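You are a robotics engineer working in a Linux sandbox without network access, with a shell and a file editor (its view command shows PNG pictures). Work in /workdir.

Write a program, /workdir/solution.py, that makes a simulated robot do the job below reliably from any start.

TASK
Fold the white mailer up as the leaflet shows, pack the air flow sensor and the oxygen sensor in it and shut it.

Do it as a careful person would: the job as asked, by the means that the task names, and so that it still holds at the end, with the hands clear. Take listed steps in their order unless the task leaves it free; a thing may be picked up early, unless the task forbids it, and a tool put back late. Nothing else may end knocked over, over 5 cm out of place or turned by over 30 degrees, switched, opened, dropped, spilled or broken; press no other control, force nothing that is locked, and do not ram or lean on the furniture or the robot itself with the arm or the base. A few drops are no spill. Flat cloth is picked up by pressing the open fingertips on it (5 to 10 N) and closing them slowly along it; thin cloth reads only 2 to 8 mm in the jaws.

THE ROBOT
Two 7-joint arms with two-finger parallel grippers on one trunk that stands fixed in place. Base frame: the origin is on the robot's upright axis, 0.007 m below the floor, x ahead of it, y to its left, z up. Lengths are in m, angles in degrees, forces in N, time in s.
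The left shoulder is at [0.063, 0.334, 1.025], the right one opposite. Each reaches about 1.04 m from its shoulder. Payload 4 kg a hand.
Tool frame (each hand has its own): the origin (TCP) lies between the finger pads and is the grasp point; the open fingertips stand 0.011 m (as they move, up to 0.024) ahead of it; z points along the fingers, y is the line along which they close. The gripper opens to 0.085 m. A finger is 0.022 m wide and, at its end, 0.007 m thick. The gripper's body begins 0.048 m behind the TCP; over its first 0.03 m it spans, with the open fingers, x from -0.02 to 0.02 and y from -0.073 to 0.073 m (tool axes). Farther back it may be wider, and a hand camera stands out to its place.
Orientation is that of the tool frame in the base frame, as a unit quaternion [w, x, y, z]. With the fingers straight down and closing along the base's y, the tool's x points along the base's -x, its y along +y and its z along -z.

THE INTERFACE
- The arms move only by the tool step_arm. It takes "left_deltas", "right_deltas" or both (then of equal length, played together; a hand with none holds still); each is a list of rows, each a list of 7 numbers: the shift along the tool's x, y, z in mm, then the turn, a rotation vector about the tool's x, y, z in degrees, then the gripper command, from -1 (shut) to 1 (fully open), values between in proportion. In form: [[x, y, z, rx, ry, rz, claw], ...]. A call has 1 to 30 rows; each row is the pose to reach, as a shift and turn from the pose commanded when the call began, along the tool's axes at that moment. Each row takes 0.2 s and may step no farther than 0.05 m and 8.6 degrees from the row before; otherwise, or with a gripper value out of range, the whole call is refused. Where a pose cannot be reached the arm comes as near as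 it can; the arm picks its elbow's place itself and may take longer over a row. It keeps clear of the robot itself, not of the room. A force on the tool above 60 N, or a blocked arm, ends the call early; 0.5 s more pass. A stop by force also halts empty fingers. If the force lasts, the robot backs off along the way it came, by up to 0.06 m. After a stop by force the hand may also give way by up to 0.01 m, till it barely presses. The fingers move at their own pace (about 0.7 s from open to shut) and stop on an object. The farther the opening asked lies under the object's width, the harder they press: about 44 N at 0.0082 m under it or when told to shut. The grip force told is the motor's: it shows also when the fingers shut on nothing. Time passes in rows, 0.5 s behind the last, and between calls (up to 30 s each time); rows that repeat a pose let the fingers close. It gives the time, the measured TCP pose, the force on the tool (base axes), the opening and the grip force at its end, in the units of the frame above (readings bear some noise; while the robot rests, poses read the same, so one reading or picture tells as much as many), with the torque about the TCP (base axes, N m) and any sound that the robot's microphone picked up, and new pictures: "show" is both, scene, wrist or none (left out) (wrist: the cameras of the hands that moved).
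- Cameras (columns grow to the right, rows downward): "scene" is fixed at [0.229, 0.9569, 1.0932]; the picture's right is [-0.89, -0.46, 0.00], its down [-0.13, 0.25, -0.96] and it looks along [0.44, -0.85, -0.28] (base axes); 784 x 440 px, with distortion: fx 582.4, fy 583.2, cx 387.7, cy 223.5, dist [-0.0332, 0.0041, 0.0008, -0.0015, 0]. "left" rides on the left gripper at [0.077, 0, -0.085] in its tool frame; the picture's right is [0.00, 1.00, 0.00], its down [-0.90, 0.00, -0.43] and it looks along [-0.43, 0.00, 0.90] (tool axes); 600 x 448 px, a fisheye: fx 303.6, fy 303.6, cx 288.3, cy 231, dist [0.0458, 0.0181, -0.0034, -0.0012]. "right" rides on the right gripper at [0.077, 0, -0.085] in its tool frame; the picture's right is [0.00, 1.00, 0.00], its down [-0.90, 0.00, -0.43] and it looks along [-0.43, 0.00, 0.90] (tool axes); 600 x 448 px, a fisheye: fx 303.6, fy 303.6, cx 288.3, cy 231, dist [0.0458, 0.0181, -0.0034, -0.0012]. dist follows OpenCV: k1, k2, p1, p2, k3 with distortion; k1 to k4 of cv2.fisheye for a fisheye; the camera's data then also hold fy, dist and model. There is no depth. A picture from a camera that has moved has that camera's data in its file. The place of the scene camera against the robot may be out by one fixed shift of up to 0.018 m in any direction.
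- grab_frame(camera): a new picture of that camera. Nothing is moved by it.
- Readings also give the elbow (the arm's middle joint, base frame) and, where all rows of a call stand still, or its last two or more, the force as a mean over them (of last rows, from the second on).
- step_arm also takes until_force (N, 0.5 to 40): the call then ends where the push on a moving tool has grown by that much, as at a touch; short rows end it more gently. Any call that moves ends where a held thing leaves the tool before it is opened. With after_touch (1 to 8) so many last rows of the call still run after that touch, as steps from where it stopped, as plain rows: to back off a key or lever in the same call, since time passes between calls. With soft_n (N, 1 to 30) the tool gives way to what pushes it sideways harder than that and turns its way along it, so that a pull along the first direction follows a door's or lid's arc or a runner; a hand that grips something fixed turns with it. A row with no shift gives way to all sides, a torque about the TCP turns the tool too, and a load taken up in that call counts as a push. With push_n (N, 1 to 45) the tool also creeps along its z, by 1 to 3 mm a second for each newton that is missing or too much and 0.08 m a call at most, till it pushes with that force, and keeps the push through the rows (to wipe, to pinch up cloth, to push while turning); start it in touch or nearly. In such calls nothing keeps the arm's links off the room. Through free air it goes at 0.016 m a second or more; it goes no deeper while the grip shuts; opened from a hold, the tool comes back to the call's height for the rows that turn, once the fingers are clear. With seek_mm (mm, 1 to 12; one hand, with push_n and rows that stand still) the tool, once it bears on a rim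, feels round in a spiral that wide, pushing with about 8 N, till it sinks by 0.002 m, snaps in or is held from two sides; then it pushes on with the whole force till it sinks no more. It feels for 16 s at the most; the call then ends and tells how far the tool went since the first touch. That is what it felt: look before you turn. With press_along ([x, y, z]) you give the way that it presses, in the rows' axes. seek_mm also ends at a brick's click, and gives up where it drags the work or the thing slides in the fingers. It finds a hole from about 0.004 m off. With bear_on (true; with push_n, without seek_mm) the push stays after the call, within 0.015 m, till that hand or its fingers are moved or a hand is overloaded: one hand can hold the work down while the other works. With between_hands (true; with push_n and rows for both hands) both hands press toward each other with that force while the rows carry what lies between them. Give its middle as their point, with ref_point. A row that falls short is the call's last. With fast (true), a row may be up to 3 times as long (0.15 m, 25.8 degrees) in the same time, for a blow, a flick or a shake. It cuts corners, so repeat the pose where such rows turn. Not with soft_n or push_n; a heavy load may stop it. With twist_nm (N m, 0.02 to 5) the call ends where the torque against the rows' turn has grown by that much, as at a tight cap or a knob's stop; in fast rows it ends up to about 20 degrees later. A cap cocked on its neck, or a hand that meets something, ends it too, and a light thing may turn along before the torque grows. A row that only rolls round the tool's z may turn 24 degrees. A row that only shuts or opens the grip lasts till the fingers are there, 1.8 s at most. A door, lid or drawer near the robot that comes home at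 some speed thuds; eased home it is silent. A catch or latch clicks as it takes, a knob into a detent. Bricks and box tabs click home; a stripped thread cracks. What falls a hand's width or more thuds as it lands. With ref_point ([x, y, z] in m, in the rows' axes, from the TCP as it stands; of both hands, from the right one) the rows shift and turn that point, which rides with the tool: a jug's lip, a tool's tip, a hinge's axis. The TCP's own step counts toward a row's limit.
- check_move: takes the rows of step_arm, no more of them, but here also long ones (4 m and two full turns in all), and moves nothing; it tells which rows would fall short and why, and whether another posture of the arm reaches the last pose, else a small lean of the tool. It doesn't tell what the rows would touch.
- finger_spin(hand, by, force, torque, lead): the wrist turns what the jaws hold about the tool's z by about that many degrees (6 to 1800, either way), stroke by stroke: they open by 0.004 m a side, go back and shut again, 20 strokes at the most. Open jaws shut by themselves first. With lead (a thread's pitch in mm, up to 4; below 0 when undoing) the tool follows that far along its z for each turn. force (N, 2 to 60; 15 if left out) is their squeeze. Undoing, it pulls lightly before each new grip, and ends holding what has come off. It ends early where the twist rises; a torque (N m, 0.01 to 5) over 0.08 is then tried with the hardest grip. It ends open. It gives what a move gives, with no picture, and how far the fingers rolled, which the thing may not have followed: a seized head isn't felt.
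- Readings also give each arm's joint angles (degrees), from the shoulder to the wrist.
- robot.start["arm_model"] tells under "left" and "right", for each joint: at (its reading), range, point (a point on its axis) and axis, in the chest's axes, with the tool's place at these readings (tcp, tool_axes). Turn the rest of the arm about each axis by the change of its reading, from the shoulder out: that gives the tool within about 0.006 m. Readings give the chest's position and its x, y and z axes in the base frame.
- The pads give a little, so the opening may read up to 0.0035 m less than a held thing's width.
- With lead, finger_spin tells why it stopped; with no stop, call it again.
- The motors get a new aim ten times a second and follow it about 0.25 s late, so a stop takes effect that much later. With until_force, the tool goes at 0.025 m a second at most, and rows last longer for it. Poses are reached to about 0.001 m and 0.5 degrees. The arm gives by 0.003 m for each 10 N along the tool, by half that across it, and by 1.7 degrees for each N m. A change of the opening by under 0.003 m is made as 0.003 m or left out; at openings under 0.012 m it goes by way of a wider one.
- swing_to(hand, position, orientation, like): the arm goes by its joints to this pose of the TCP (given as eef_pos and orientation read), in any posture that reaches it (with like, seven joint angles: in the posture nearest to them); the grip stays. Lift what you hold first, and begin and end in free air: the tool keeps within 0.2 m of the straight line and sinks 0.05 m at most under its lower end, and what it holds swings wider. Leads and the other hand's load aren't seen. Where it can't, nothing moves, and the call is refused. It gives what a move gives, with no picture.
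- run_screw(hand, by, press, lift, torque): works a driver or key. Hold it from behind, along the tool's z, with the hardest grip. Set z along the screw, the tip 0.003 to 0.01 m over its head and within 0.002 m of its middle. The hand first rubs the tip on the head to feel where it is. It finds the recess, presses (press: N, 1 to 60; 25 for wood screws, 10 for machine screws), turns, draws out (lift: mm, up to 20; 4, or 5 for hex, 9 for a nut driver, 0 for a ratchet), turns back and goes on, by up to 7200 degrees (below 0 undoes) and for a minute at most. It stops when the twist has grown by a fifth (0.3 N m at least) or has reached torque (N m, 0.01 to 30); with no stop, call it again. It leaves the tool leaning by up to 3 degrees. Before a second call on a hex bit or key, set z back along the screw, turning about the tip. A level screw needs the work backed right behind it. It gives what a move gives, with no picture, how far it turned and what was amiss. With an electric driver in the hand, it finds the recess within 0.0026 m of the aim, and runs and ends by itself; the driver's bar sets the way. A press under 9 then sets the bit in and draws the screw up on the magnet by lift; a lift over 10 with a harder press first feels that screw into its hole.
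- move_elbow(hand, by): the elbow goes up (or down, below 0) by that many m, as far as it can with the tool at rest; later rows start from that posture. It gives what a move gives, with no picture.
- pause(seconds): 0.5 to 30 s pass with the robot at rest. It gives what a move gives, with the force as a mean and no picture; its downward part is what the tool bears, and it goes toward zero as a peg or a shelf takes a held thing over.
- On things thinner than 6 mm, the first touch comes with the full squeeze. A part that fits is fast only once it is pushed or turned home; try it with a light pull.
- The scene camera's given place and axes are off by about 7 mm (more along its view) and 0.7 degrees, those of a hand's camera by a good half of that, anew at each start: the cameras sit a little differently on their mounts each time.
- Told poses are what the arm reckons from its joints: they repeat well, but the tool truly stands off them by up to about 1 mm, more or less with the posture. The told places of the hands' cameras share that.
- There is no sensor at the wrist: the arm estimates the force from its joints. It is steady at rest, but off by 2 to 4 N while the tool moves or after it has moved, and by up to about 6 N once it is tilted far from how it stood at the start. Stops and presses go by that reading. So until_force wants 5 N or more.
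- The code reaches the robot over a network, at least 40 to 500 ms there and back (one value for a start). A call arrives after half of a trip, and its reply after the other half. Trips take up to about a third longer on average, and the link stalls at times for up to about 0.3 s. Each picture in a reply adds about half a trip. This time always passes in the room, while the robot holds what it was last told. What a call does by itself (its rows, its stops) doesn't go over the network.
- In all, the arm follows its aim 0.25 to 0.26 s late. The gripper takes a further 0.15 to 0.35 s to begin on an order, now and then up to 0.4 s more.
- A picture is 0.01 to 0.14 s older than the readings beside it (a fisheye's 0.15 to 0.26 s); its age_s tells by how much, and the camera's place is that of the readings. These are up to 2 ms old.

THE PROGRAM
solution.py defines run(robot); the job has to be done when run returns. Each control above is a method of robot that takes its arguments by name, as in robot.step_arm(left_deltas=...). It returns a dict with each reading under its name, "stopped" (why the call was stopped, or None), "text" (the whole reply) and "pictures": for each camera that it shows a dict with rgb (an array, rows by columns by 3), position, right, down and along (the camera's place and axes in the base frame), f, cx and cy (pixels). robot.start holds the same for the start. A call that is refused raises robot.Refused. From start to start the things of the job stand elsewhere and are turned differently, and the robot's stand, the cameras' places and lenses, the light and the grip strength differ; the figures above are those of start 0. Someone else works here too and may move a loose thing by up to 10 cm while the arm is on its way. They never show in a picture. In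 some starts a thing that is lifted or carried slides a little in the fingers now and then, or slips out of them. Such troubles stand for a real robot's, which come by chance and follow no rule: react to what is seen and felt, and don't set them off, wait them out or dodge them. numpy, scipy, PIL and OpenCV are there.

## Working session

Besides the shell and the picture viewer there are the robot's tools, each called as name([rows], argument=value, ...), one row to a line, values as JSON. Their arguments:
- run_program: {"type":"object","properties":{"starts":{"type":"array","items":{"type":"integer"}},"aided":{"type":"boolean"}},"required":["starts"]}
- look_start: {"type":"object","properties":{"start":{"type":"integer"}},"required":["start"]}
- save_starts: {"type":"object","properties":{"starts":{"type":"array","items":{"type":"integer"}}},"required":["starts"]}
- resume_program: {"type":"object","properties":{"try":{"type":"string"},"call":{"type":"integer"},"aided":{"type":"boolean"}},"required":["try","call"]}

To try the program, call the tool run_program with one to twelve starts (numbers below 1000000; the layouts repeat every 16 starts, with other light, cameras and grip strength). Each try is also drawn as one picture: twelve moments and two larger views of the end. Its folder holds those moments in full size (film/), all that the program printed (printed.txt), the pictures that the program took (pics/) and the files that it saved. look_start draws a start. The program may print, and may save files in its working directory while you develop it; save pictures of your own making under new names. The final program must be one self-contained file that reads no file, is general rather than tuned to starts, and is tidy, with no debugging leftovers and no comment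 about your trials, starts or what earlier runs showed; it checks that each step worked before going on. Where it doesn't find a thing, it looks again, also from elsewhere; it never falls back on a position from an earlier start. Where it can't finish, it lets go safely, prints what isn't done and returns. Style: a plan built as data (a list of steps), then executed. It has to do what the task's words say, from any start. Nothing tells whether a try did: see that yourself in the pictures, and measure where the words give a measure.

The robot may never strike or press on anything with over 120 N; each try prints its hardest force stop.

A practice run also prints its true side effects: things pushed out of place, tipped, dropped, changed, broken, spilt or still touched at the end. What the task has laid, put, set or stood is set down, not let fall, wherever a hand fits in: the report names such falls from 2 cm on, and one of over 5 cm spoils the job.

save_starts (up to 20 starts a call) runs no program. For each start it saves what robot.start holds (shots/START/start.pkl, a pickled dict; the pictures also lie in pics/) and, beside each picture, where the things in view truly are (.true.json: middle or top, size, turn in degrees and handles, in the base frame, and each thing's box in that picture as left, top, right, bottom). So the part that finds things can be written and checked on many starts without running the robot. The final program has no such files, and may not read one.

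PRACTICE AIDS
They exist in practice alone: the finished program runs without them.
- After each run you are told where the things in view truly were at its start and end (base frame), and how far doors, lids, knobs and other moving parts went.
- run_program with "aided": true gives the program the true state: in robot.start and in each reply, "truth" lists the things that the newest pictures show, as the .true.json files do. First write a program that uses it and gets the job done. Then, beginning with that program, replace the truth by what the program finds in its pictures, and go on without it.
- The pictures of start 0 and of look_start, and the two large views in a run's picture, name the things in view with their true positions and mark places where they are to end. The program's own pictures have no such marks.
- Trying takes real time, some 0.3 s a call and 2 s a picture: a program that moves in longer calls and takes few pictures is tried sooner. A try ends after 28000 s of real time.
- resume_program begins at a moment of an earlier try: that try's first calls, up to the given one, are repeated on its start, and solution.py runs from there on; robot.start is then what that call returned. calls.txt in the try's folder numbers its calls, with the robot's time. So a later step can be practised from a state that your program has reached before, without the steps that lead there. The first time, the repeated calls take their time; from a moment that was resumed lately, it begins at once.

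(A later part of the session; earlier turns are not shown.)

```bash
cd /workdir; cat dev/p8_job.py
```

```text
# ---------------------------------------------------------------- the job

EASY_POSTURE = (0, 20, 0, 80, 0, 70, 40)
VIEWPOINTS = [(580, 450, 1090, 0), (640, 330, 1100, 5), (580, 270, 1040, 35), (480, 360, 1080, 25), (680, 200, 1060, 15)]
ELBOW = 130    # its height over the shoulder between the folds
ARM = 715      # from the shoulder to the wrist, at the most
WRIST = 310    # from the wrist to the TCP
OTHER = {"left": "right", "right": "left"}


def demand(holds, complaint):
    if not holds:
        raise Trouble(complaint)


class Job:
    def __init__(self, robot):
        self.arms = Arms(robot)
        self.eyes = Eyes(self.arms)
        self.trail = {}    # for each hand at work, the way it came
        self.beside_mailer = False
        self.packed = 0    # the clutter in the box from the sensors packed so far

    # ---- moving round the mailer

    def angle(self, name):
        return self.eyes.mailer.angles[name]

    def place(self, hand, station, origin=None):
        """A station as (pose in the room, opening), aimed beyond by as much as the arm will give."""
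        origin = self.eyes.mailer.pose if origin is None else origin
        pose = origin @ (station.pose if hand == "right" else mirrored(station.pose))
        load = origin[:3, :3] @ (station.load * (SIDE[hand], 1, 1))
        return shift(*-self.arms.give(hand, load)) @ pose, station.opening

    def aloft(self, hand, ahead, aside, height, lean):
        """High over the hand's own half of the bench, with its camera toward the middle."""
        return self.place(hand, finger((aside, ahead, height), turn(Y, lean), (0, 0, 0), 180), turn(Z, -90))

    def standby(self, hand):
        return self.place(hand, LOOKOUT) if self.beside_mailer else self.aloft(hand, *VIEWPOINTS[2])

    def reach(self, hand, path, then=()):
        """Goes through free air along poses in the room."""
        self.trail[hand] = self.trail.pop(hand, []) + path
        self.arms.travel({hand: path}, then)

    def stroke(self, hand, path, speed=80, spin=30, **options):
        """Goes slowly along poses in the room. Returns why it was stopped, or None."""
        self.trail[hand] = self.trail.pop(hand, []) + path
        return self.arms.move(hand, *path, speed=speed, spin=spin, **options)

    def enter(self, hand, stations, then=()):
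        self.reach(hand, [self.place(hand, s) for s in stations], [self.place(hand, s) for s in then])

    def work(self, hand, stations):
        """Runs a hand along stations in touch with the card."""
        stopped = self.stroke(hand, [self.place(hand, s) for s in stations])
        demand(not stopped, stopped)

    def leave(self, hand, stations=()):
        self.reach(hand, [self.place(hand, s) for s in stations] + [self.standby(hand)])
        del self.trail[hand]
        if self.beside_mailer:
            self.arms.set_elbow(hand, ELBOW)

    def rise(self, hand, height):
        """Lifts a hand straight up; from there it need not go back the way it came."""
        self.trail[hand] = []
        self.reach(hand, [(shift(z=height) @ self.arms.aim[hand], self.arms.jaws[hand])])

    def back_out(self):
        """Takes the hands back the way they came, which also sets down and lets go of what they hold."""
        for hand in reversed(list(self.trail)):
            self.arms.ease(hand)
            trail = self.trail.pop(hand)
            nearest = np.argmin([np.dot(apart(self.arms.aim[hand], pose), (1, 2)) for pose, _ in trail])
            self.arms.move(hand, *trail[nearest::-1], speed=100, spin=35)
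            self.leave(hand)

    def hold(self, hand, station, way_in, force=38):
        """Sets the fingers down on the card and keeps pressing."""
        self.enter(hand, [station.moved(*by) for by in way_in] + [station.moved(z=7)])
        self.stroke(hand, [self.place(hand, station.moved(z=-12))], until_force=6)
        error = self.arms.pose(hand)[2, 3] - self.place(hand, station)[0][2, 3]
        demand(abs(error) < 9, "the holding hand did not land on the card")
        self.arms.bear(hand, force)

    def let_up(self, hand):
        self.arms.ease(hand)
        self.reach(hand, self.trail.pop(hand)[-3::-1])
        self.leave(hand)

    def pinch(self, hand, station, thickness):
        self.work(hand, [station.opened(self.arms.jaws[hand]), station.opened(0)])
        demand(thickness - 2 < self.arms.opening(hand) < thickness + 2.5, "the fingers did not get hold of the card")

    def pinch_front(self, hand):
        grip = front_pinch(self.angle("front"))
        way_in = [grip.opened(26).moved(*by) for by in ((60, -50, 100), (0, -14, 45))]
        self.enter(hand, way_in, [grip])
        self.pinch(hand, grip, 2 * CARD)
        return grip

    def unpinch_front(self, hand, grip):
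        self.work(hand, [grip, grip.opened(26)])
        self.leave(hand, [grip.opened(26).moved(*by) for by in ((0, -10, 45), (60, -50, 100))])

    def bend(self, hand, behind, start, end, clear, way_in, way_out, via=()):
        """Carries a panel from start to end, waits there while the crease sets, and eases it back."""
        path = [behind(angle) for angle in spaced(start, end, 9)]
        if way_in:
            self.enter(hand, [*via, *(path[0].moved(*by) for by in way_in)], path)
        self.work(hand, path)
        self.arms.rest(7)
        peek('bent')
        self.work(hand, [behind(angle).moved() for angle in spaced(end, clear, 14)])
        self.leave(hand, [*(behind(clear).moved(*by) for by in way_out), *via])

    # ---- getting ready

    def unwind(self):
        """Brings both arms into a posture that leaves their joints room for the work."""
        for hand in sorted(HANDS, key=lambda hand: SIDE[hand] * self.arms.pose(hand)[1, 3]):
            self.arms.swing(hand, self.aloft(hand, *VIEWPOINTS[0])[0], EASY_POSTURE)

    def look_round(self, viewpoint):
        self.arms.travel({hand: [self.aloft(hand, *viewpoint)] * 2 for hand in HANDS})
        self.eyes.overview += self.eyes.snap()

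    def find_mailer(self):
        self.eyes.overview = []
        for count, viewpoint in enumerate(VIEWPOINTS, 1):
            self.look_round(viewpoint)
            if count >= 3 and self.eyes.discover(self.eyes.overview):
                return
        raise Trouble("the flat mailer is not seen")

    def feel_height(self):
        """Touches the blank's middle, since the cameras tell its height only roughly."""
        eyes = self.eyes
        point = apply(eyes.mailer.pose, (0, 30, CARD))
        hand = "left" if point[1] > 0 else "right"
        touch = self.poke(hand, point)
        self.reach(hand, [(shift(z=up) @ touch, 0) for up in (70, 22)])
        demand(self.stroke(hand, [(shift(z=-25) @ touch, 0)], until_force=5), "the blank is not felt")
        eyes.mailer = Mailer(shift(z=self.arms.pose(hand)[2, 3] - touch[2, 3] + 0.5) @ eyes.mailer.pose)
        self.let_up(hand)
        demand(eyes.calibrate(eyes.overview, 10) and eyes.bench.find_edge(eyes.overview, eyes.mailer),
               "the blank is not felt where it is seen")

    def find_contents(self):
        eyes = self.eyes
        for viewpoint in VIEWPOINTS[::-1]:
            eyes.sensors = find_sensors(GRIPS, eyes.overview, eyes.mailer, eyes.bench)
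            if len(eyes.sensors) == len(GRIPS):
                eyes.bench.chart(eyes.overview, eyes.mailer, eyes.sensors.values())
                return
            self.look_round(viewpoint)
        raise Trouble("the two sensors are not both seen")

    def at_edge(self):
        """The pose in which the blank's front wall overhangs the bench."""
        return self.eyes.bench.edge @ shift(75, 0, CARD) @ turn(Z, -90)

    def stretch(self, hand, point):
        """Toward which heading, and how far, the hand has to lean to reach a point."""
        home = (self.arms.shoulder(hand) - point)[:2]
        return heading(home), np.degrees(np.arcsin(np.clip((np.linalg.norm(home) - 700) / 334, 0, 0.7)))

    def poke(self, hand, point):
        """The pose that sets the shut fingertips on a point."""
        toward, lean = self.stretch(hand, point)
        return tips_at(point, leaning(toward - SIDE[hand] * 90, (toward, lean + 2)))

    def hand_for(self, name):
        return "left" if self.eyes.sensors[name][1, 3] > 0 else "right"

    def spot_sensor(self, name, hand):
        """Looks for a sensor from where the hand is, and from above if it is not seen from there."""
        for viewpoint in (None, *VIEWPOINTS):
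            if viewpoint:
                self.trail.pop(hand, None)
                self.arms.travel({hand: [self.aloft(hand, *viewpoint)]})
            found = find_sensors(self.eyes.sensors, self.eyes.snap([hand]), self.eyes.mailer, self.eyes.bench)
            if name in found:
                self.eyes.sensors[name] = found[name]
                return found[name]
        raise Trouble(f"the {name} is not seen")

    def is_handy(self, hand, pose, spare=0):
        """Whether the arm reaches a grip and the view over it, short of the wrist's end stop."""
        home = self.arms.shoulder(hand) - apply(view_over(pose), (0, 0, -WRIST))
        return np.linalg.norm(home) < ARM - spare and cos(heading(pose[:, 0]) - heading(home)) < cos(28 + spare / 4)

    def leaning_grips(self, name, hand, sensor):
        """Grips that lean more and more toward the shoulder, with the camera outward where that will do."""
        toward = heading(self.arms.shoulder(hand) - sensor[:3, 3]) - heading(sensor[:, 0])
        sides = sorted((0, 180), key=lambda side: -cos(SIDE[hand] * 100 - heading(sensor[:, 0]) - side))
        return [GRIPS[name]._replace(camera_side=side, pitch=max(lean, 12) * cos(toward), roll=lean * sin(toward))
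                for lean in range(0, 50, 3) for side in sides]

    def pick(self, name, hand, grips_for):
        """Takes hold of a sensor once a look from just above bears out its place. Returns the grip."""
        for _ in range(5):
            sensor = self.eyes.sensors[name]
            grip = next((grip for grip in grips_for(sensor) if self.is_handy(hand, grip.around(sensor))), None)
            demand(grip, f"the {name} lies out of reach")
            self.trail.pop(hand, None)
            self.reach(hand, [(view_over(grip.around(sensor)), 85)], [grip.around(sensor)])
            distance, angle = apart(sensor, self.spot_sensor(name, hand))
            if distance < 15 and angle < 15 and hand in self.trail:
                break
        else:
            raise Trouble(f"the {name} is not seen twice in one place")
        pose = grip.around(self.eyes.sensors[name])
        wide = shift(z=17 * abs(sin(grip.roll))) @ pose
        self.reach(hand, [(wide @ shift(z=-32), grip.width + 32)] * 2)
        stopped = self.stroke(hand, [(wide, grip.width + 32)], until_force=8)
        demand(not stopped or apart(wide, self.arms.pose(hand))[0] < 5, f"the fingers landed on the {name}")
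        self.stroke(hand, [(wide, grip.width + 32), (wide, grip.width + 8), (pose, grip.width + 8), (pose, 0)])
        log('grip', self.arms.opening(hand))
        demand(abs(self.arms.opening(hand) - grip.width) < 6, f"the fingers missed the {name}")
        return grip

    def carry(self, name, hand, grip, goal):
        """Carries a sensor just above the bench to stand over the goal, turning it the way that suits the wrist."""
        start = self.eyes.sensors[name]
        ways = []
        for extra in (0, 360, -360):
            swing = wrap(heading(goal[:, 0]) - heading(start[:, 0])) + extra
            ways.append([grip._replace(roll=grip.roll * (1 - s)).around(
                shift(*(goal - start)[:3, 3] * s + 14 * Z) @ start @ turn(Z, swing * s))
                for s in np.linspace(0, 1, int(abs(swing) / 15) + 3)])
        way = max(ways, key=lambda w: min(self.arms.chain[hand].margin(w, self.arms.joints(hand)), 8) - len(w) / 20)
        self.convey(name, hand, way, speed=130, spin=42)

    def convey(self, name, hand, poses, **options):
        """Moves a held sensor along poses. If it slips out, the hand rises clear of it."""
        stopped = self.stroke(hand, [(pose, 0) for pose in poses], escapes=0, **options)
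        if self.arms.opening(hand) < 8 or "left the" in str(stopped):
            self.eyes.sensors[name][:2, 3] = self.arms.pose(hand)[:2, 3]
            self.rise(hand, 80)
            raise Trouble(f"the {name} slipped out of the fingers")
        demand(not stopped or "until_force" in options, stopped)

    def park(self, name):
        """Moves a sensor that lies in the way of the folding, or badly for packing."""
        hand, sensors = self.hand_for(name), self.eyes.sensors
        others = [pose[:3, 3] for other, pose in sensors.items() if other != name]
        spot = parking_place(sensors[name][:3, 3], self.eyes.mailer.pose, self.at_edge(), self.eyes.bench, others,
                             flat(self.arms.shoulder(hand)))
        if np.linalg.norm(spot - sensors[name][:3, 3]) < 20 and self.is_handy(hand, GRIPS[name].around(sensors[name]), 20):
            return
        grip = self.pick(name, hand, partial(self.leaning_grips, name, hand))
        level = grip._replace(roll=0)
        goals = [shift(*spot) @ turn(Z, heading(sensors[name][:, 0]) + by) for by in sorted(range(-180, 180, 10), key=abs)]
        goal = max(goals, key=lambda pose: all(self.is_handy(hand, g.around(pose), 40) for g in (level, GRIPS[name])))
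        self.carry(name, hand, grip, goal)
        self.set_down(hand, level.around(goal), grip.width + 25)
        sensors[name] = goal
        self.leave(hand)

    def set_down(self, hand, pose, opening):
        self.trail[hand] = []
        down = shift(z=0.5) @ pose
        self.arms.move(hand, (down, 0), (down, 0), speed=40)
        self.arms.move(hand, (down, 0), (down, opening), (down, opening))
        self.reach(hand, [(pose @ shift(z=-30), opening), (shift(z=65) @ pose @ shift(z=-30), opening)])

    def slide_to_edge(self):
        """Pushes the blank, stroke by stroke, till its front wall overhangs the bench."""
        shoulders = [flat(self.arms.shoulder(hand)) for hand in HANDS]
        for _ in range(16):
            self.eyes.look()
            sensors = [pose[:3, 3] for pose in self.eyes.sensors.values()]
            stroke = plan_stroke(self.eyes.mailer.pose, self.at_edge(), self.eyes.bench, sensors, shoulders)
            if stroke is None:
                return
            track, outcome = stroke
            hand = "left" if track[1:].imag.mean() > 0 else "right"
            path = [self.poke(hand, point) for point in raised(track, self.eyes.bench.height - 0.5)]
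            self.reach(hand, [(shift(z=up) @ path[0], 0) for up in (70, 12)], path)
            self.stroke(hand, [(shift(z=-10) @ path[0], 0)], until_force=5)
            sunk = self.arms.pose(hand)[2, 3] - path[0][2, 3]
            if sunk < 6:
                self.stroke(hand, [(shift(z=sunk - 4) @ pose, 0) for pose in path[:1] + path + path[-1:]])
                log(f'  push {hand} {self.arms.force(hand)} to {outcome[:2, 3]} {heading(outcome[:, 0]):.0f}')
                self.eyes.mailer = Mailer(outcome)
            self.rise(hand, 70)
            self.leave(hand)
        raise Trouble("the blank does not come to lie at the bench's edge")

    def sight_in(self):
        """Views the blank from several sides, so that the cameras measure well during the folding."""
        views = self.eyes.snap()
        self.beside_mailer = True
        for station in (finger((150, 60, 150), turn(Y, 12), (0, 0, 0), -110, 85),
                        finger((150, -10, 190), turn(Y, 12), (0, 0, 0), 100, 85), LOOKOUT):
            self.arms.travel({hand: [self.place(hand, station)] for hand in HANDS})
            views += self.eyes.snap()
        for hand in HANDS:
            self.arms.set_elbow(hand, ELBOW)
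        demand(self.eyes.calibrate(views, 5), "the views of the blank do not agree")

    # ---- folding

    def fold_front(self):
        begun = self.angle("front")
        if begun < 72:
            self.hold("left", on_floor(28, 15, 8), [(0, 0, 110)])
            self.eyes.expect({"front": 79})
            self.arms.set_elbow("right", -60)
            self.bend("right", behind_front, max(begun - 12, 0), 136, 55, [(0, -12, 50), (0, -12, 0)], [(0, -15, 40)],
                      [finger((90, -100, 100), np.eye(4), (0, 0, 0), 90)])
            self.let_up("left")
            self.eyes.look()
        demand(self.angle("front") > 65, "the front wall does not stay up")

    def raise_back(self):
        """Tilts the blank by its front wall to get a finger under the lid, and lifts that."""
        if self.angle("back") > 30:
            return
        grip = self.pinch_front("left")
        edge = self.eyes.bench.edge
        square = shift(np.clip(555, edge[0, 3] + 62, edge[0, 3] + 140), 0, edge[2, 3] + CARD) @ turn(Z, -90)
        stopped = self.stroke("left", [self.place("left", grip, square)], speed=50, spin=15)
        self.eyes.mailer = Mailer(square, self.eyes.mailer.angles)
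        demand(not stopped, stopped)
        self.eyes.look(["right"])
        grip = Station(mirrored(inv(self.eyes.mailer.pose) @ self.arms.aim["left"]), 0)
        self.work("left", [grip.carried(shift(z=8) @ turn(Y, 15, (121, 0, 0)))])
        self.enter("right", [behind_lid(10).moved(*by) for by in ((50, 0, 60), (50, 0, 0))], map(behind_lid, (10, 85)))
        self.work("right", [behind_lid(10)])
        self.unpinch_front("left", grip)
        self.hold("left", on_floor(0, -12), [(0, 0, 110)])
        self.eyes.expect({"back": 48})
        self.bend("right", behind_lid, 10, 85, 32, [], [(110, 0, 0)])
        self.let_up("left")
        self.eyes.look()
        demand(self.angle("back") > 30, "the lid does not stay up")

    def fold_back(self):
        begun = self.angle("back")
        if begun < 72:
            self.hold("left", on_side(), [(30, 0, 70)])
            self.eyes.expect({"back": 78})
            self.bend("right", behind_lid, begun - 10, 141, 60, [(110, 0, 0)], [(110, 0, 0)])
            self.let_up("left")
            self.eyes.look()
        demand(self.angle("back") > 65, "the back wall does not stay up")

    def fold_ears(self, hand):
        """Bends a side's two ears in till they rest about square."""
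        self.hold(OTHER[hand], on_side(), [(30, 0, 70)])
        for wall in ("back", "front"):
            name, end = f"{hand} {wall} ear", 148
            for _ in range(3):
                begun = self.angle(name)
                if begun > 80:
                    break
                self.eyes.expect({wall: self.angle(wall) - 3, name: 85})
                self.bend(hand, partial(behind_ear, wall, self.angle(wall)), begun - 20, end, 50,
                          [(60, 0, 50), (30, 0, 0)], [(50, 0, 30)])
                self.eyes.look([hand])
                end += np.clip((86 - self.angle(name)) / 0.55, 0, 10)
            demand(self.angle(name) > 76, f"the {name} does not stay in")
        self.let_up(OTHER[hand])
        self.eyes.look()

    def square_walls(self):
        """Draws the front and back wall upright by the left ears and pinches the right ears to keep them so."""
        grip = side_pinch()
        aim = np.array([88.0, 88.0])
        for _ in range(4):
            front, back = aim - (self.angle("front"), self.angle("back"))
            path = [on_ears(78 - (front + back) * s, 53 - 3 * s, (front - back) / 2 * s) for s in np.linspace(0, 1, 6)]
            self.enter("right", [grip.opened(40).moved(*by) for by in ((90, -20, 110), (0, 0, 70))], [grip])
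            self.enter("left", [on_ears(78, 100).moved(60), on_ears(78, 85)])
            self.work("left", path + path[-1:])
            peek('drawn')
            self.pinch("right", grip, 2 * CARD)
            self.leave("left", [path[-1].moved(z=35), path[-1].moved(60, 0, 50)])
            self.eyes.mailer = self.eyes.mailer.bent({"right front ear": 90, "right back ear": 90})
            self.eyes.expect({"front": 88, "back": 88})
            self.eyes.look()
            error = np.array([self.angle("front"), self.angle("back")]) - 88
            if np.abs(error).max() < 3:
                return Station(inv(self.eyes.mailer.pose) @ self.arms.aim["right"], 0)
            aim -= np.clip(error, -2, 2)
            self.eyes.expect({"front": 78, "back": 78})
            self.back_out()
            self.eyes.look()
        raise Trouble("the front and back wall do not come upright")

    def roll_side(self, hand):
        """Lifts the box to get under a side, rolls that over the ears and locks it."""
        holder, clicks = OTHER[hand], self.arms.clicks
        if "front" in self.eyes.locked:
            grip = side_pinch()
            self.enter(holder, [grip.opened(34).moved(*by) for by in ((90, -20, 110), (0, 0, 70))], [grip])
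            self.pinch(holder, grip, 6 * CARD)
        else:
            grip = self.square_walls()
        self.work(holder, [grip.carried(shift(z=14) @ turn(Y, 10, (100, 0, 0)))])
        path = [behind_side(total) for total in (*range(20, 251, 10), 255, 260, 265)] + [behind_side(270).opened(0)]
        self.enter(hand, [path[0].moved(*by) for by in ((50, 0, 70), (45, 0, 0))], path)
        self.work(hand, path[:1])
        self.work(holder, [grip])
        self.eyes.expect({"front": 80, "back": 80, f"{hand} outer": 50, f"{hand} rim": 58, f"{hand} inner": 50})
        for stations in (path[1:], path[-5:], path[-5:]):
            for station in stations:    # one by one, since the fingers lag behind the arm
                self.work(hand, [station])
            self.arms.rest(1)
            if self.arms.opening(hand) < 8 * CARD:
                break
        self.pinch(hand, path[-1], 6 * CARD)
        self.seat_tab(hand, clicks)
        self.work(holder, [grip.opened(34)])
        self.leave(holder, [grip.opened(34).moved(*by) for by in ((0, 0, 70), (90, -20, 110))])
        demand(self.arms.clicks > clicks, f"the {hand} tab did not click into its slot")
        self.eyes.lock(["front", "back"] + [f"{hand} {part}" for part in ("front ear", "back ear", "outer", "rim", "inner")])
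        self.eyes.look()

    def seat_tab(self, hand, clicks):
        """Strokes the inner wall down so that its tab finds the slot, and presses on the rim till it clicks."""
        for height, opening in ((8, 13), (14, 13), (14, 9.3), (4, 9.3), (8, 26)):
            self.work(hand, [beside_tab(height, opening)])
        self.work(hand, [beside_tab(73, 26), on_rim(72).opened(26), on_rim(72)])
        self.trail[hand] = []
        self.work(hand, [on_rim(height) for height in (72, 62, 58)])
        for height in (52, 46, 40):
            self.work(hand, [on_rim(height + 3), on_rim(height), on_rim(height)])
            if self.arms.clicks > clicks:
                break
        peek('rim')
        self.leave(hand, [on_rim(100), on_rim(130).moved(90, -20)])

    def fold_flap(self):
        begun = self.angle("flap")
        if begun < 45:
            grip = self.pinch_front("left")
            path = [flap_pinch(self.eyes.mailer.angles | {"flap": angle}) for angle in spaced(begun, 105, 7)]
            eased = [flap_pinch(self.eyes.mailer.angles | {"flap": angle}) for angle in spaced(105, 58, 7)]
            self.enter("right", [path[0].opened(30).moved(110), path[0].opened(30).moved(50)], path)
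            self.eyes.expect({"flap": 58})
            self.pinch("right", path[0], 2 * CARD)
            self.work("right", path)
            self.arms.rest(4)
            self.work("right", eased + [eased[-1].opened(30)])
            self.leave("right", [eased[-1].opened(30).moved(120)])
            self.unpinch_front("left", grip)
            self.eyes.look()
        demand(self.angle("flap") > 35, "the tuck flap does not stay bent")

    def fold_wing(self, hand):
        name, end = f"{hand} wing", 164
        for _ in range(2):
            begun = self.angle(name)
            if begun > 90:
                return
            grip = self.pinch_front(OTHER[hand])
            self.eyes.expect({name: 94})
            self.bend(hand, partial(behind_wing, self.eyes.mailer.angles), begun - 20, end, 75, [(70, 0, 0)], [(80, 0, 0)])
            self.unpinch_front(OTHER[hand], grip)
            self.eyes.look()
            end += 10
        demand(self.angle(name) > 88, f"the {name} does not stay in")

    def shut_lid(self):
        """Brings the lid down with its flap held bent, so that this goes in behind the front wall."""
        lid, flap = self.angle("lid") - 6, self.angle("flap") - 12
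        self.hold("left", on_corner(), [(130, 0, 60), (25, 0, 25)], 25)
        path = [over_lid(lid, flap)] + [over_lid(max(lid, a), max(flap, b)) for a, b in (
            (3, 70), (10, 90), (25, 108), (40, 118), (54, 120), (61, 120), (67, 113))]
        self.enter("right", [path[0].moved(*by) for by in ((170, 15, 15), (70, 15, 15))], path)
        self.eyes.mailer = self.eyes.mailer.bent({"flap": 88})
        self.eyes.expect({"lid": 92})
        self.work("right", path[:-2])
        peek('54')
        self.work("right", path[-2:] + [on_lid(angle) for angle in (72, 78, 84, 88, 91, 94)])
        self.arms.rest(3)
        self.leave("right", [on_lid(90).moved(20, 0, 50)])
        self.let_up("left")
        for hand in HANDS:
            self.enter(hand, [LOW_LOOKOUT])
        self.eyes.look()
        self.back_out()
        if self.angle("lid") < 84:
            self.eyes.expect({"flap": 70})
            raise Trouble("the lid is not shut")

    # ---- packing

    def pack(self, name):
        def has_arrived():
            return clutter(self.eyes.views, self.eyes.mailer) > self.packed + 700

        if not has_arrived():
            if not self.is_handy(self.hand_for(name), GRIPS[name].around(self.eyes.sensors[name])):
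                self.park(name)
            self.lay_in(name)
            self.eyes.look()
        demand(has_arrived(), f"the {name} is not seen in the box")
        self.packed = clutter(self.eyes.views, self.eyes.mailer)
        log('  packed', self.packed)
        del self.eyes.sensors[name]

    def lay_in(self, name):
        hand = self.hand_for(name)
        grip = self.pick(name, hand, lambda sensor: [GRIPS[name]])
        box = self.eyes.mailer.pose
        self.carry(name, hand, grip, box @ shift(SIDE[hand] * 240, 0, -2 * CARD) @ grip.berth)

        def over_berth(x, y, z):
            return grip.around(box @ shift(x, y, z) @ grip.berth)

        self.convey(name, hand, [over_berth(SIDE[hand] * 240, -5, 72), over_berth(0, -5, 72), over_berth(0, 0, 66)])
        peek('over')
        self.convey(name, hand, [over_berth(0, 0, 4)], until_force=6)
        demand(apart(over_berth(0, 0, 4), self.arms.pose(hand))[0] < 12, f"the {name} does not go into the box")
        self.set_down(hand, over_berth(0, 0, 0), grip.width + 8)
        peek('laid')
        self.reach(hand, [(box @ shift(SIDE[hand] * 130, -20, 30) @ inv(box) @ self.arms.aim[hand], grip.width + 8)])
        self.leave(hand)


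PLAN = [
    ("bring the arms into working posture", Job.unwind),
    ("find the mailer", Job.find_mailer),
    ("feel how high it lies", Job.feel_height),
    ("find the sensors", Job.find_contents),
    ("move the oxygen sensor out of the way", Job.park, "oxygen sensor"),
    ("move the air flow sensor out of the way", Job.park, "air flow sensor"),
    ("slide the blank to the bench's edge", Job.slide_to_edge),
    ("sight the cameras in", Job.sight_in),
    ("fold the front wall", Job.fold_front),
    ("raise the lid off the bench", Job.raise_back),
    ("fold the back wall", Job.fold_back),
    ("fold the right ears in", Job.fold_ears, "right"),
    ("fold the left ears in", Job.fold_ears, "left"),
    ("roll the left side over its ears", Job.roll_side, "left"),
    ("roll the right side over its ears", Job.roll_side, "right"),
    ("pack the oxygen sensor", Job.pack, "oxygen sensor"),
    ("pack the air flow sensor", Job.pack, "air flow sensor"),
    ("bend the tuck flap", Job.fold_flap),
    ("fold the right wing in", Job.fold_wing, "right"),
    ("fold the left wing in", Job.fold_wing, "left"),
    ("shut the lid", Job.shut_lid),
]


def attempt(job, what, action, args=()):
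    """Runs a step; after trouble, draws the hands back, looks afresh and tries again."""
    for count in range(4):
        try:
            if count:
                job.back_out()
                if job.eyes.sensors or job.beside_mailer:
                    job.eyes.look()
            action(job, *args)
            return True
        except (Trouble, job.arms.robot.Refused) as trouble:
            print(f"Trouble in the step '{what}': {trouble}")
            peek(f'TROUBLE {trouble}')
    return False


def run(robot):
    job = Job(robot)
    for number, (what, action, *args) in enumerate(PLAN):
        if not attempt(job, what, action, args):
            attempt(job, "let go and draw the hands back", Job.back_out)
            print("Not done: " + "; ".join(step[0] for step in PLAN[number:]))
            return
    print("The mailer is folded, packed and shut.")
```

```bash
cd /workdir; cat dev/p1_motion.py dev/p2_mailer.py
```

```text
import re
from functools import partial
from typing import NamedTuple

import cv2
import numpy as np
from scipy import ndimage, optimize
from scipy.spatial.transform import Rotation

HANDS = ("left", "right")
X, Y, Z = np.eye(3)


# ---------------------------------------------------------------- geometry (mm, degrees)

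def sin(a):
    return np.sin(np.radians(a))


def cos(a):
    return np.cos(np.radians(a))


def wrap(a):
    return (a + 180.0) % 360.0 - 180.0


def heading(v):
    return float(np.degrees(np.arctan2(v[1], v[0])))


def unit(v):
    v = np.asarray(v, float)
    return v / np.linalg.norm(v, axis=-1, keepdims=True)


def frame(rot=None, at=(0, 0, 0)):
    pose = np.eye(4)
    if rot is not None:
        pose[:3, :3] = rot
    pose[:3, 3] = at
    return pose


def shift(x=0.0, y=0.0, z=0.0):
    return frame(at=(x, y, z))


def turn(axis, angle, through=(0, 0, 0)):
    rot = Rotation.from_rotvec(np.asarray(axis, float) * angle, degrees=True).as_matrix()
    return frame(rot, np.asarray(through, float) - rot @ through)


def apply(pose, points):
    return np.asarray(points, float) @ pose[:3, :3].T + pose[:3, 3]


def inv(pose):
    return frame(pose[:3, :3].T, -pose[:3, :3].T @ pose[:3, 3])


def rotvec(pose):
    return Rotation.from_matrix(pose[:3, :3]).as_rotvec(degrees=True)


def apart(a, b):
    """The distance and the angle between two poses."""
    step = inv(a) @ b
    return float(np.linalg.norm(step[:3, 3])), float(np.linalg.norm(rotvec(step)))


def blend(a, b, share):
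    step = inv(a) @ b
    return a @ shift(*step[:3, 3] * share) @ turn(rotvec(step), share)


def tip_reach(opening):
    """How far the fingertips stand ahead of the TCP."""
    return -32.4 + np.sqrt(57.5 ** 2 - (opening / 2 - 5.7) ** 2)


def upright(camera_side):
    """Fingers straight down, with the hand's camera toward that heading."""
    return turn(Z, camera_side) @ turn(X, 180)


def leaning(camera_side, *leans):
    """An upright hand whose wrist is then leant, for each (heading, angle), toward that heading."""
    pose = upright(camera_side)
    for toward, angle in leans:
        pose = turn((-sin(toward), cos(toward), 0), angle) @ pose
    return pose


def tips_at(point, attitude, opening=0.0, spot=(0, 0, 0)):
    """The TCP pose that brings a spot of the fingers (tool axes, from between the tips) to a point."""
    return shift(*point) @ attitude @ shift(-spot[0], -spot[1], -spot[2] - tip_reach(opening))


def mirrored(pose):
    """The left hand's pose that matches a right hand's pose across the plane x = 0."""
    return np.diag([-1.0, 1, 1, 1]) @ pose @ np.diag([1.0, -1, 1, 1])


def sweep(a, b, extra_roll=0.0):
    """Poses on the straight line from a to b that tilt the shortest way and roll as they go."""
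    step = inv(a) @ b
    axis = np.cross(Z, step[:3, 2])
    tilt = axis / max(np.linalg.norm(axis), 1e-9) * np.degrees(np.arccos(np.clip(step[2, 2], -1, 1)))
    roll = heading((turn(tilt, -1) @ step)[:, 0]) + extra_roll
    count = int(max(np.linalg.norm(step[:3, 3]) / 45, np.hypot(roll, np.linalg.norm(tilt)) / 8.2)) + 1
    return [a @ shift(*step[:3, 3] * s) @ turn(tilt, s) @ turn(Z, roll * s) for s in np.arange(1, count + 1) / count]


# ---------------------------------------------------------------- the arms

class Chain:
    """One arm's kinematics, to tell beforehand whether it can follow a path."""

    def __init__(self, model, chest):
        self.zero = np.array(model["at"], float)
        self.limits = np.array(model["range"], float)
        self.points = apply(chest, np.array(model["point"]) * 1000)
        self.axes = unit(model["axis"]) @ chest[:3, :3].T
        self.tool = chest @ frame(Rotation.from_matrix(np.array(model["tool_axes"]).T).as_matrix(),
                                  np.array(model["tcp"]) * 1000)

    def forward(self, joints):
        pose, points, axes = np.eye(4), [], []
        turns = Rotation.from_rotvec(self.axes * (joints - self.zero)[:, None], degrees=True).as_matrix()
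        for point, axis, rot in zip(self.points, self.axes, turns):
            points.append(apply(pose, point))
            axes.append(pose[:3, :3] @ axis)
            pose = pose @ frame(rot, point - rot @ point)
        return pose @ self.tool, np.array(points), np.array(axes)

    def solve(self, goal, joints):
        """Joint angles near the given ones that reach the goal, or None."""
        middle, half = self.limits.mean(1), np.ptp(self.limits, axis=1) / 2
        for _ in range(15):
            pose, points, axes = self.forward(joints)
            error = np.r_[(goal[:3, 3] - pose[:3, 3]) / 300, np.radians(pose[:3, :3] @ rotvec(inv(pose) @ goal))]
            if np.linalg.norm(error) < 3e-3:
                return joints
            jacobian = np.vstack([np.cross(axes, pose[:3, 3] - points).T / 300, axes.T])
            eased = jacobian / (1 + 30 * ((joints - middle) / half) ** 40)
            step = eased.T @ np.linalg.solve(jacobian @ eased.T + 1e-4 * np.eye(6), error)
            joints = np.clip(joints + np.degrees(step) * min(1, 0.3 / np.abs(step).max()), *self.limits.T)
        return None

    def margin(self, path, joints):
        """The least room that any joint has left along the path; below 0 where it can't be followed."""
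        least = np.inf
        for pose in path:
            joints = self.solve(pose, joints)
            if joints is None:
                return -1.0
            least = min(least, np.abs(joints[:, None] - self.limits).min())
        return least


class Trouble(Exception):
    """A step did not come out as it should."""


class Arms:
    """Moves the hands through absolute poses and keeps the newest readings."""

    def __init__(self, robot):
        self.robot = robot
        self.reading = robot.start
        self.aim = {hand: self.pose(hand) for hand in HANDS}
        self.jaws = {hand: min(self.opening(hand), 85.0) for hand in HANDS}
        self.bearing = set()
        self.clicks = 0
        chest = frame(Rotation.from_matrix(np.array(robot.start["chest axes"]).T).as_matrix(),
                      np.array(robot.start["chest position"]) * 1000)
        self.chain = {hand: Chain(robot.start["arm_model"][hand], chest) for hand in HANDS}

    def call(self, control, **arguments):
        self.reading = getattr(self.robot, control)(**arguments)
        self.clicks += "click" in self.reading["text"]

    def pose(self, hand):
        w, x, y, z = self.reading[hand + "_orientation"]
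        return frame(Rotation.from_quat([x, y, z, w]).as_matrix(),
                     np.array(self.reading[hand + "_eef_pos"]) * 1000)

    def opening(self, hand):
        return self.reading[hand + "_opening"] * 1000

    def force(self, hand):
        return np.array(self.reading[hand + "_contact_force"])

    def joints(self, hand):
        return np.array(self.reading[hand + "_joint angles"])

    def shoulder(self, hand):
        return self.chain[hand].points[1]

    def balls(self, hand):
        """Balls (x, y, z, radius) that cover a hand and its forearm."""
        half = self.opening(hand) / 2
        tip = tip_reach(2 * half)
        rods = [((0, 0, -100), (0, 0, -330), 46), ((84, 0, -100), (50, 0, -150), 26), ((20, -30, -76), (20, 30, -76), 17)]
        for s in (-1, 1):
            rods += [((0, s * (half + 17), tip - 47), (0, s * 50, -80), 21), ((50, s * 25, -155), (50, 0, -155), 28)]
            for x in (-1, 1):
                rods += [((6 * x, s * (half + 4), tip - 4), (6 * x, s * (half + 6), tip - 36), 11),
                         ((12 * x, s * (half + 7), tip - 45), (12 * x, s * 13, -78), 15)]
        balls = np.vstack([np.linspace((*a, r), (*b, r), 7) for a, b, r in rods])
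        balls[:, :3] = apply(self.pose(hand), balls[:, :3])
        return np.vstack([balls, np.linspace(balls[6], (*np.multiply(self.reading[hand + "_elbow"], 1000), 55), 8)])

    def rows(self, paths, speed, spin):
        """Cuts paths of equally many (pose, opening) stations into rows."""
        rows = {hand: [] for hand in paths}
        last = {hand: (self.aim[hand], self.jaws[hand]) for hand in paths}
        for stations in zip(*paths.values()):
            goal = {hand: s if isinstance(s, tuple) else (s, last[hand][1]) for hand, s in zip(paths, stations)}
            gaps = np.array([apart(last[hand][0], goal[hand][0]) for hand in paths])
            count = max(1, int(np.ceil((gaps / (speed * 0.2, spin * 0.2)).max() - 1e-6)))
            for hand in paths:
                (a, jaw_a), (b, jaw_b) = last[hand], goal[hand]
                rows[hand] += [(blend(a, b, s), jaw_a + (jaw_b - jaw_a) * s) for s in np.arange(1, count + 1) / count]
            last = goal
        return rows

    def play(self, paths, speed=240.0, spin=42.0, escapes=3, **options):
        """Runs the hands along their paths together. Returns why it was stopped, or None.

        The robot stops whenever card slides out from between the fingers; so many such escapes are passed over.
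        """
        rows = self.rows(paths, speed, spin)
        for first in range(0, len(next(iter(rows.values()))), 30):
            deltas = {}
            for hand in rows:
                steps = [(inv(self.aim[hand]) @ pose, jaw) for pose, jaw in rows[hand][first:first + 30]]
                deltas[hand + "_deltas"] = [[*map(float, step[:3, 3]), *map(float, rotvec(step)),
                                             float(np.clip(jaw / 42.5 - 1, -1, 1))] for step, jaw in steps]
            self.call("step_arm", **deltas, **options)
            stopped = self.reading["stopped"]
            for hand in rows:
                self.aim[hand], self.jaws[hand] = rows[hand][first:first + 30][-1]
                distance, angle = apart(self.aim[hand], self.pose(hand))
                load = np.linalg.norm(self.force(hand))
                if not stopped and (distance > 10 + 0.8 * load or angle > 4 + 0.1 * load):
                    stopped = f"the {hand} hand fell short"
            if stopped:
                self.aim |= {hand: self.pose(hand) for hand in rows}
                escape = re.search(r"row (\d+).*left the tool", stopped)
                if escape and escapes:
                    rest = {hand: rows[hand][first + int(escape[1]) - 1:] for hand in rows}
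                    return self.play(rest, speed, spin, escapes - 1, **options)
                return stopped
        return None

    def move(self, hand, *path, **options):
        return self.play({hand: path}, **options)

    def rest(self, seconds):
        self.call("pause", seconds=seconds)

    def route(self, hand, stations, then=()):
        """Rows through free air that roll the way round that suits the wrist, also for the poses that follow."""
        rows = [(self.aim[hand], self.jaws[hand])]
        poses = [s[0] if isinstance(s, tuple) else s for s in (*stations, *then)]
        for k, station in enumerate(stations):
            start, jaw = rows[-1]
            ways = [sweep(start, poses[k], extra) for extra in (0, 360, -360)]
            way = ways[0]
            if apart(start, poses[k])[1] > 20:
                before = [pose for pose, _ in rows]
                after = [pose for a, b in zip(poses[k:], poses[k + 1:]) for pose in sweep(a, b)]
                way = max(ways, key=lambda w: min(self.chain[hand].margin(before + w[::2] + after, self.joints(hand)), 12)
                          - len(w) / 20)
            rows += zip(way, np.linspace(jaw, station[1] if isinstance(station, tuple) else jaw, len(way) + 1)[1:])
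        return rows[1:]

    def travel(self, paths, then=(), **options):
        """Takes one hand or both through free air."""
        routes = {hand: self.route(hand, stations, then) for hand, stations in paths.items()}
        count = max(map(len, routes.values()))
        stopped = self.play({hand: rows + rows[-1:] * (count - len(rows)) for hand, rows in routes.items()}, **options)
        if stopped:
            raise Trouble(f"a hand was held up on its way ({stopped})")

    def swing(self, hand, pose, like=None):
        x, y, z, w = Rotation.from_matrix(pose[:3, :3]).as_quat()
        options = {} if like is None else {"like": [float(a) for a in like]}
        self.call("swing_to", hand=hand, position=[float(v) / 1000 for v in pose[:3, 3]],
                  orientation=[float(v) for v in (w, x, y, z)], **options)
        self.aim[hand] = self.pose(hand)

    def set_elbow(self, hand, height):
        """Brings the elbow to about this height over the shoulder."""
        by = self.shoulder(hand)[2] + height - self.reading[hand + "_elbow"][2] * 1000
        if abs(by) > 30:
            self.call("move_elbow", hand=hand, by=float(by) / 1000)

    def give(self, hand, force):
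        """How far the hand yields to a force on it."""
        pose, points, axes = self.chain[hand].forward(self.joints(hand))
        levers = np.cross(axes[:4], pose[:3, 3] - points[:4])
        return levers.T @ levers @ force / 1.23e6 + 0.33 * np.asarray(force)

    def bear(self, hand, force):
        """Presses straight down and keeps pressing while the other hand works."""
        way = -unit(self.give(hand, Z))
        self.move(hand, self.aim[hand], self.aim[hand], push_n=float(-force * way[2]), bear_on=True,
                  press_along=[float(v) for v in way @ self.aim[hand][:3, :3]])
        self.aim[hand] = shift(*-self.give(hand, force * Z)) @ self.pose(hand)
        self.bearing.add(hand)

    def ease(self, hand):
        """Takes the press off a hand, without dragging what it bears on."""
        if hand in self.bearing:
            self.bearing.remove(hand)
            self.move(hand, self.pose(hand), shift(z=10) @ self.pose(hand), shift(z=10) @ self.pose(hand), speed=60)
            self.aim[hand] = self.pose(hand)


# ---------------------------------------------------------------- the mailer
# Its frame: origin in the middle of the floor panel, x to the right, y toward the lid, z up.

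CARD = 1.5            # half the card's thickness
HALF_DEPTH = 51.5     # from the middle to the creases of the front and back wall
HALF_WIDTH = 83.3     # from the middle to the creases of the side walls
HEIGHT = 58.2
RIM = 6.6             # the strip between a side's outer and inner wall
EAR_CREASE = 80.0
WING_CREASE = 72.3
LID_LENGTH = 99.6
SIDE = {"left": -1, "right": 1}


def cut_pattern():
    """Each panel's parent, a point on its crease, the crease's axis and the panel's flat outline."""
    def both(half):
        return half + [(-x, y) for x, y in reversed(half)]

    lid = HALF_DEPTH + HEIGHT
    flap = lid + LID_LENGTH
    rim = HALF_WIDTH + HEIGHT
    inner = rim + RIM
    ear = [(80, 55), (124, 55), (127.4, 58.4), (127.4, 91.6), (102.5, 106), (80, 108.2)]
    panels = {
        "floor": (None, None, None, both([(HALF_WIDTH, -HALF_DEPTH), (HALF_WIDTH, HALF_DEPTH)])),
        "front": ("floor", (0, -HALF_DEPTH, 0), -X,
                  both([(80, -HALF_DEPTH), (80, -lid), (10.5, -lid), (8.5, -103.5), (3.5, -99.5)])),
        "back": ("floor", (0, HALF_DEPTH, 0), X, both([(80, HALF_DEPTH), (80, lid)])),
        "lid": ("back", (0, lid, 0), X, both([(WING_CREASE, lid), (WING_CREASE, flap)])),
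        "flap": ("lid", (0, flap, 0), X, both([(67.5, flap), (67.5, 239), (64.8, 249), (58, 257), (47, 260.7)])),
    }
    for side, s in SIDE.items():
        for name, parent, crease, outline in (
                ("front ear", "front", EAR_CREASE, [(x, -y) for x, y in ear]),
                ("back ear", "back", EAR_CREASE, ear),
                ("outer", "floor", HALF_WIDTH, [(HALF_WIDTH, -53), (rim, -53), (rim, 53), (HALF_WIDTH, 53)]),
                ("rim", side + " outer", rim, [(rim, -49), (inner, -49), (inner, 49), (rim, 49)]),
                ("inner", side + " rim", inner, [(inner, -49), (204.2, -46), (204.2, -9.5), (206.6, -9), (206.6, 9),
                                                 (204.2, 9.5), (204.2, 46), (inner, 49)]),
                ("wing", "lid", WING_CREASE, [(WING_CREASE, 112), (83, 114.5), (94, 120.5), (108, 134.6),
                                              (121, 154.2), (121, 185.2), (WING_CREASE, 202.7)])):
            panels[f"{side} {name}"] = (parent, (s * crease, 0, 0), -s * Y, [(s * x, y) for x, y in outline])
    return panels


PANELS = cut_pattern()


def panel_pose(name, angles):
    """What carries a panel's flat outline to its place, with the creases folded by these angles."""
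    parent, through, axis, _ = PANELS[name]
    if parent is None:
        return np.eye(4)
    return panel_pose(parent, angles) @ turn(axis, angles.get(name, 0.0), through)


def chart_pattern():
    chart = np.full((800, 880), 255, np.uint8)
    for k, (*_, outline) in enumerate(PANELS.values()):
        cv2.fillPoly(chart, [np.int32(np.round(np.add(outline, (220, 125)) * 2))], k)
    return chart


CHART = chart_pattern()


def panel_at(points):
    """The number of the panel at these points of the flat blank; 255 beside it."""
    cells = np.clip((points[..., :2] + (220, 125)) * 2 + 0.5, 0, (879, 799)).astype(int)
    return CHART[cells[..., 1], cells[..., 0]]


def trace_edges(spacing=5.0):
    """Points along the panels' outlines, on both faces: panel, place, outward normal, and whether it is a cut."""
    found = []
    for k, (*_, outline) in enumerate(PANELS.values()):
        corners = np.c_[outline, np.zeros(len(outline))]
        for a, b in zip(corners, np.roll(corners, -1, 0)):
            normal = np.cross(unit(b - a), Z)
            normal *= -1 if panel_at((a + b) / 2 + 1.5 * normal) == k else 1
            count = int(np.linalg.norm(b - a) / spacing)
            found += [(k, a + (b - a) * (i + 0.5) / count + face * Z, normal)
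                      for i in range(count) for face in (CARD, -CARD)]
    panel, place, normal = map(np.array, zip(*found))
    return panel, place, normal, panel_at(place + normal) == 255


EDGE_PANEL, EDGE_PLACE, EDGE_NORMAL, EDGE_IS_CUT = trace_edges()


class Mailer:
    """The mailer's pose in the room and the angles of its creases."""

    def __init__(self, pose, angles=None):
        self.pose = pose
        self.angles = {name: 0.0 for name in PANELS} | (angles or {})
        poses = {}
        for name, (parent, through, axis, _) in PANELS.items():
            poses[name] = poses[parent] @ turn(axis, self.angles[name], through) if parent else pose
        self.panels = np.array(list(poses.values()))

    @property
    def is_flat(self):
        return not any(self.angles.values())

    def bent(self, angles):
        return Mailer(self.pose, self.angles | angles)

    def edges(self, which=slice(None)):
        """Places, outward normals and face normals of edge points."""
        poses = self.panels[EDGE_PANEL[which]]
        turned = poses[:, :3, :3] @ np.stack([EDGE_PLACE[which], EDGE_NORMAL[which]], -1)
        return turned[..., 0] + poses[:, :3, 3], turned[..., 1], poses[:, :3, 2] * np.sign(EDGE_PLACE[which, 2:])

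    def first_hit(self, eye, points):
        """The share of the way from the eye to each point at which that ray first meets card."""
        nearest = np.full(len(points), np.inf)
        for k, pose in enumerate(self.panels):
            start, rays = apply(inv(pose), eye), (points - eye) @ pose[:3, :3]
            share = (np.sign(start[2]) * CARD - start[2]) / (rays[:, 2] + 1e-9)
            hit = (share > 0) & (panel_at(start + rays * share[:, None]) == k)
            nearest[hit] = np.minimum(nearest, share)[hit]
        return nearest
```

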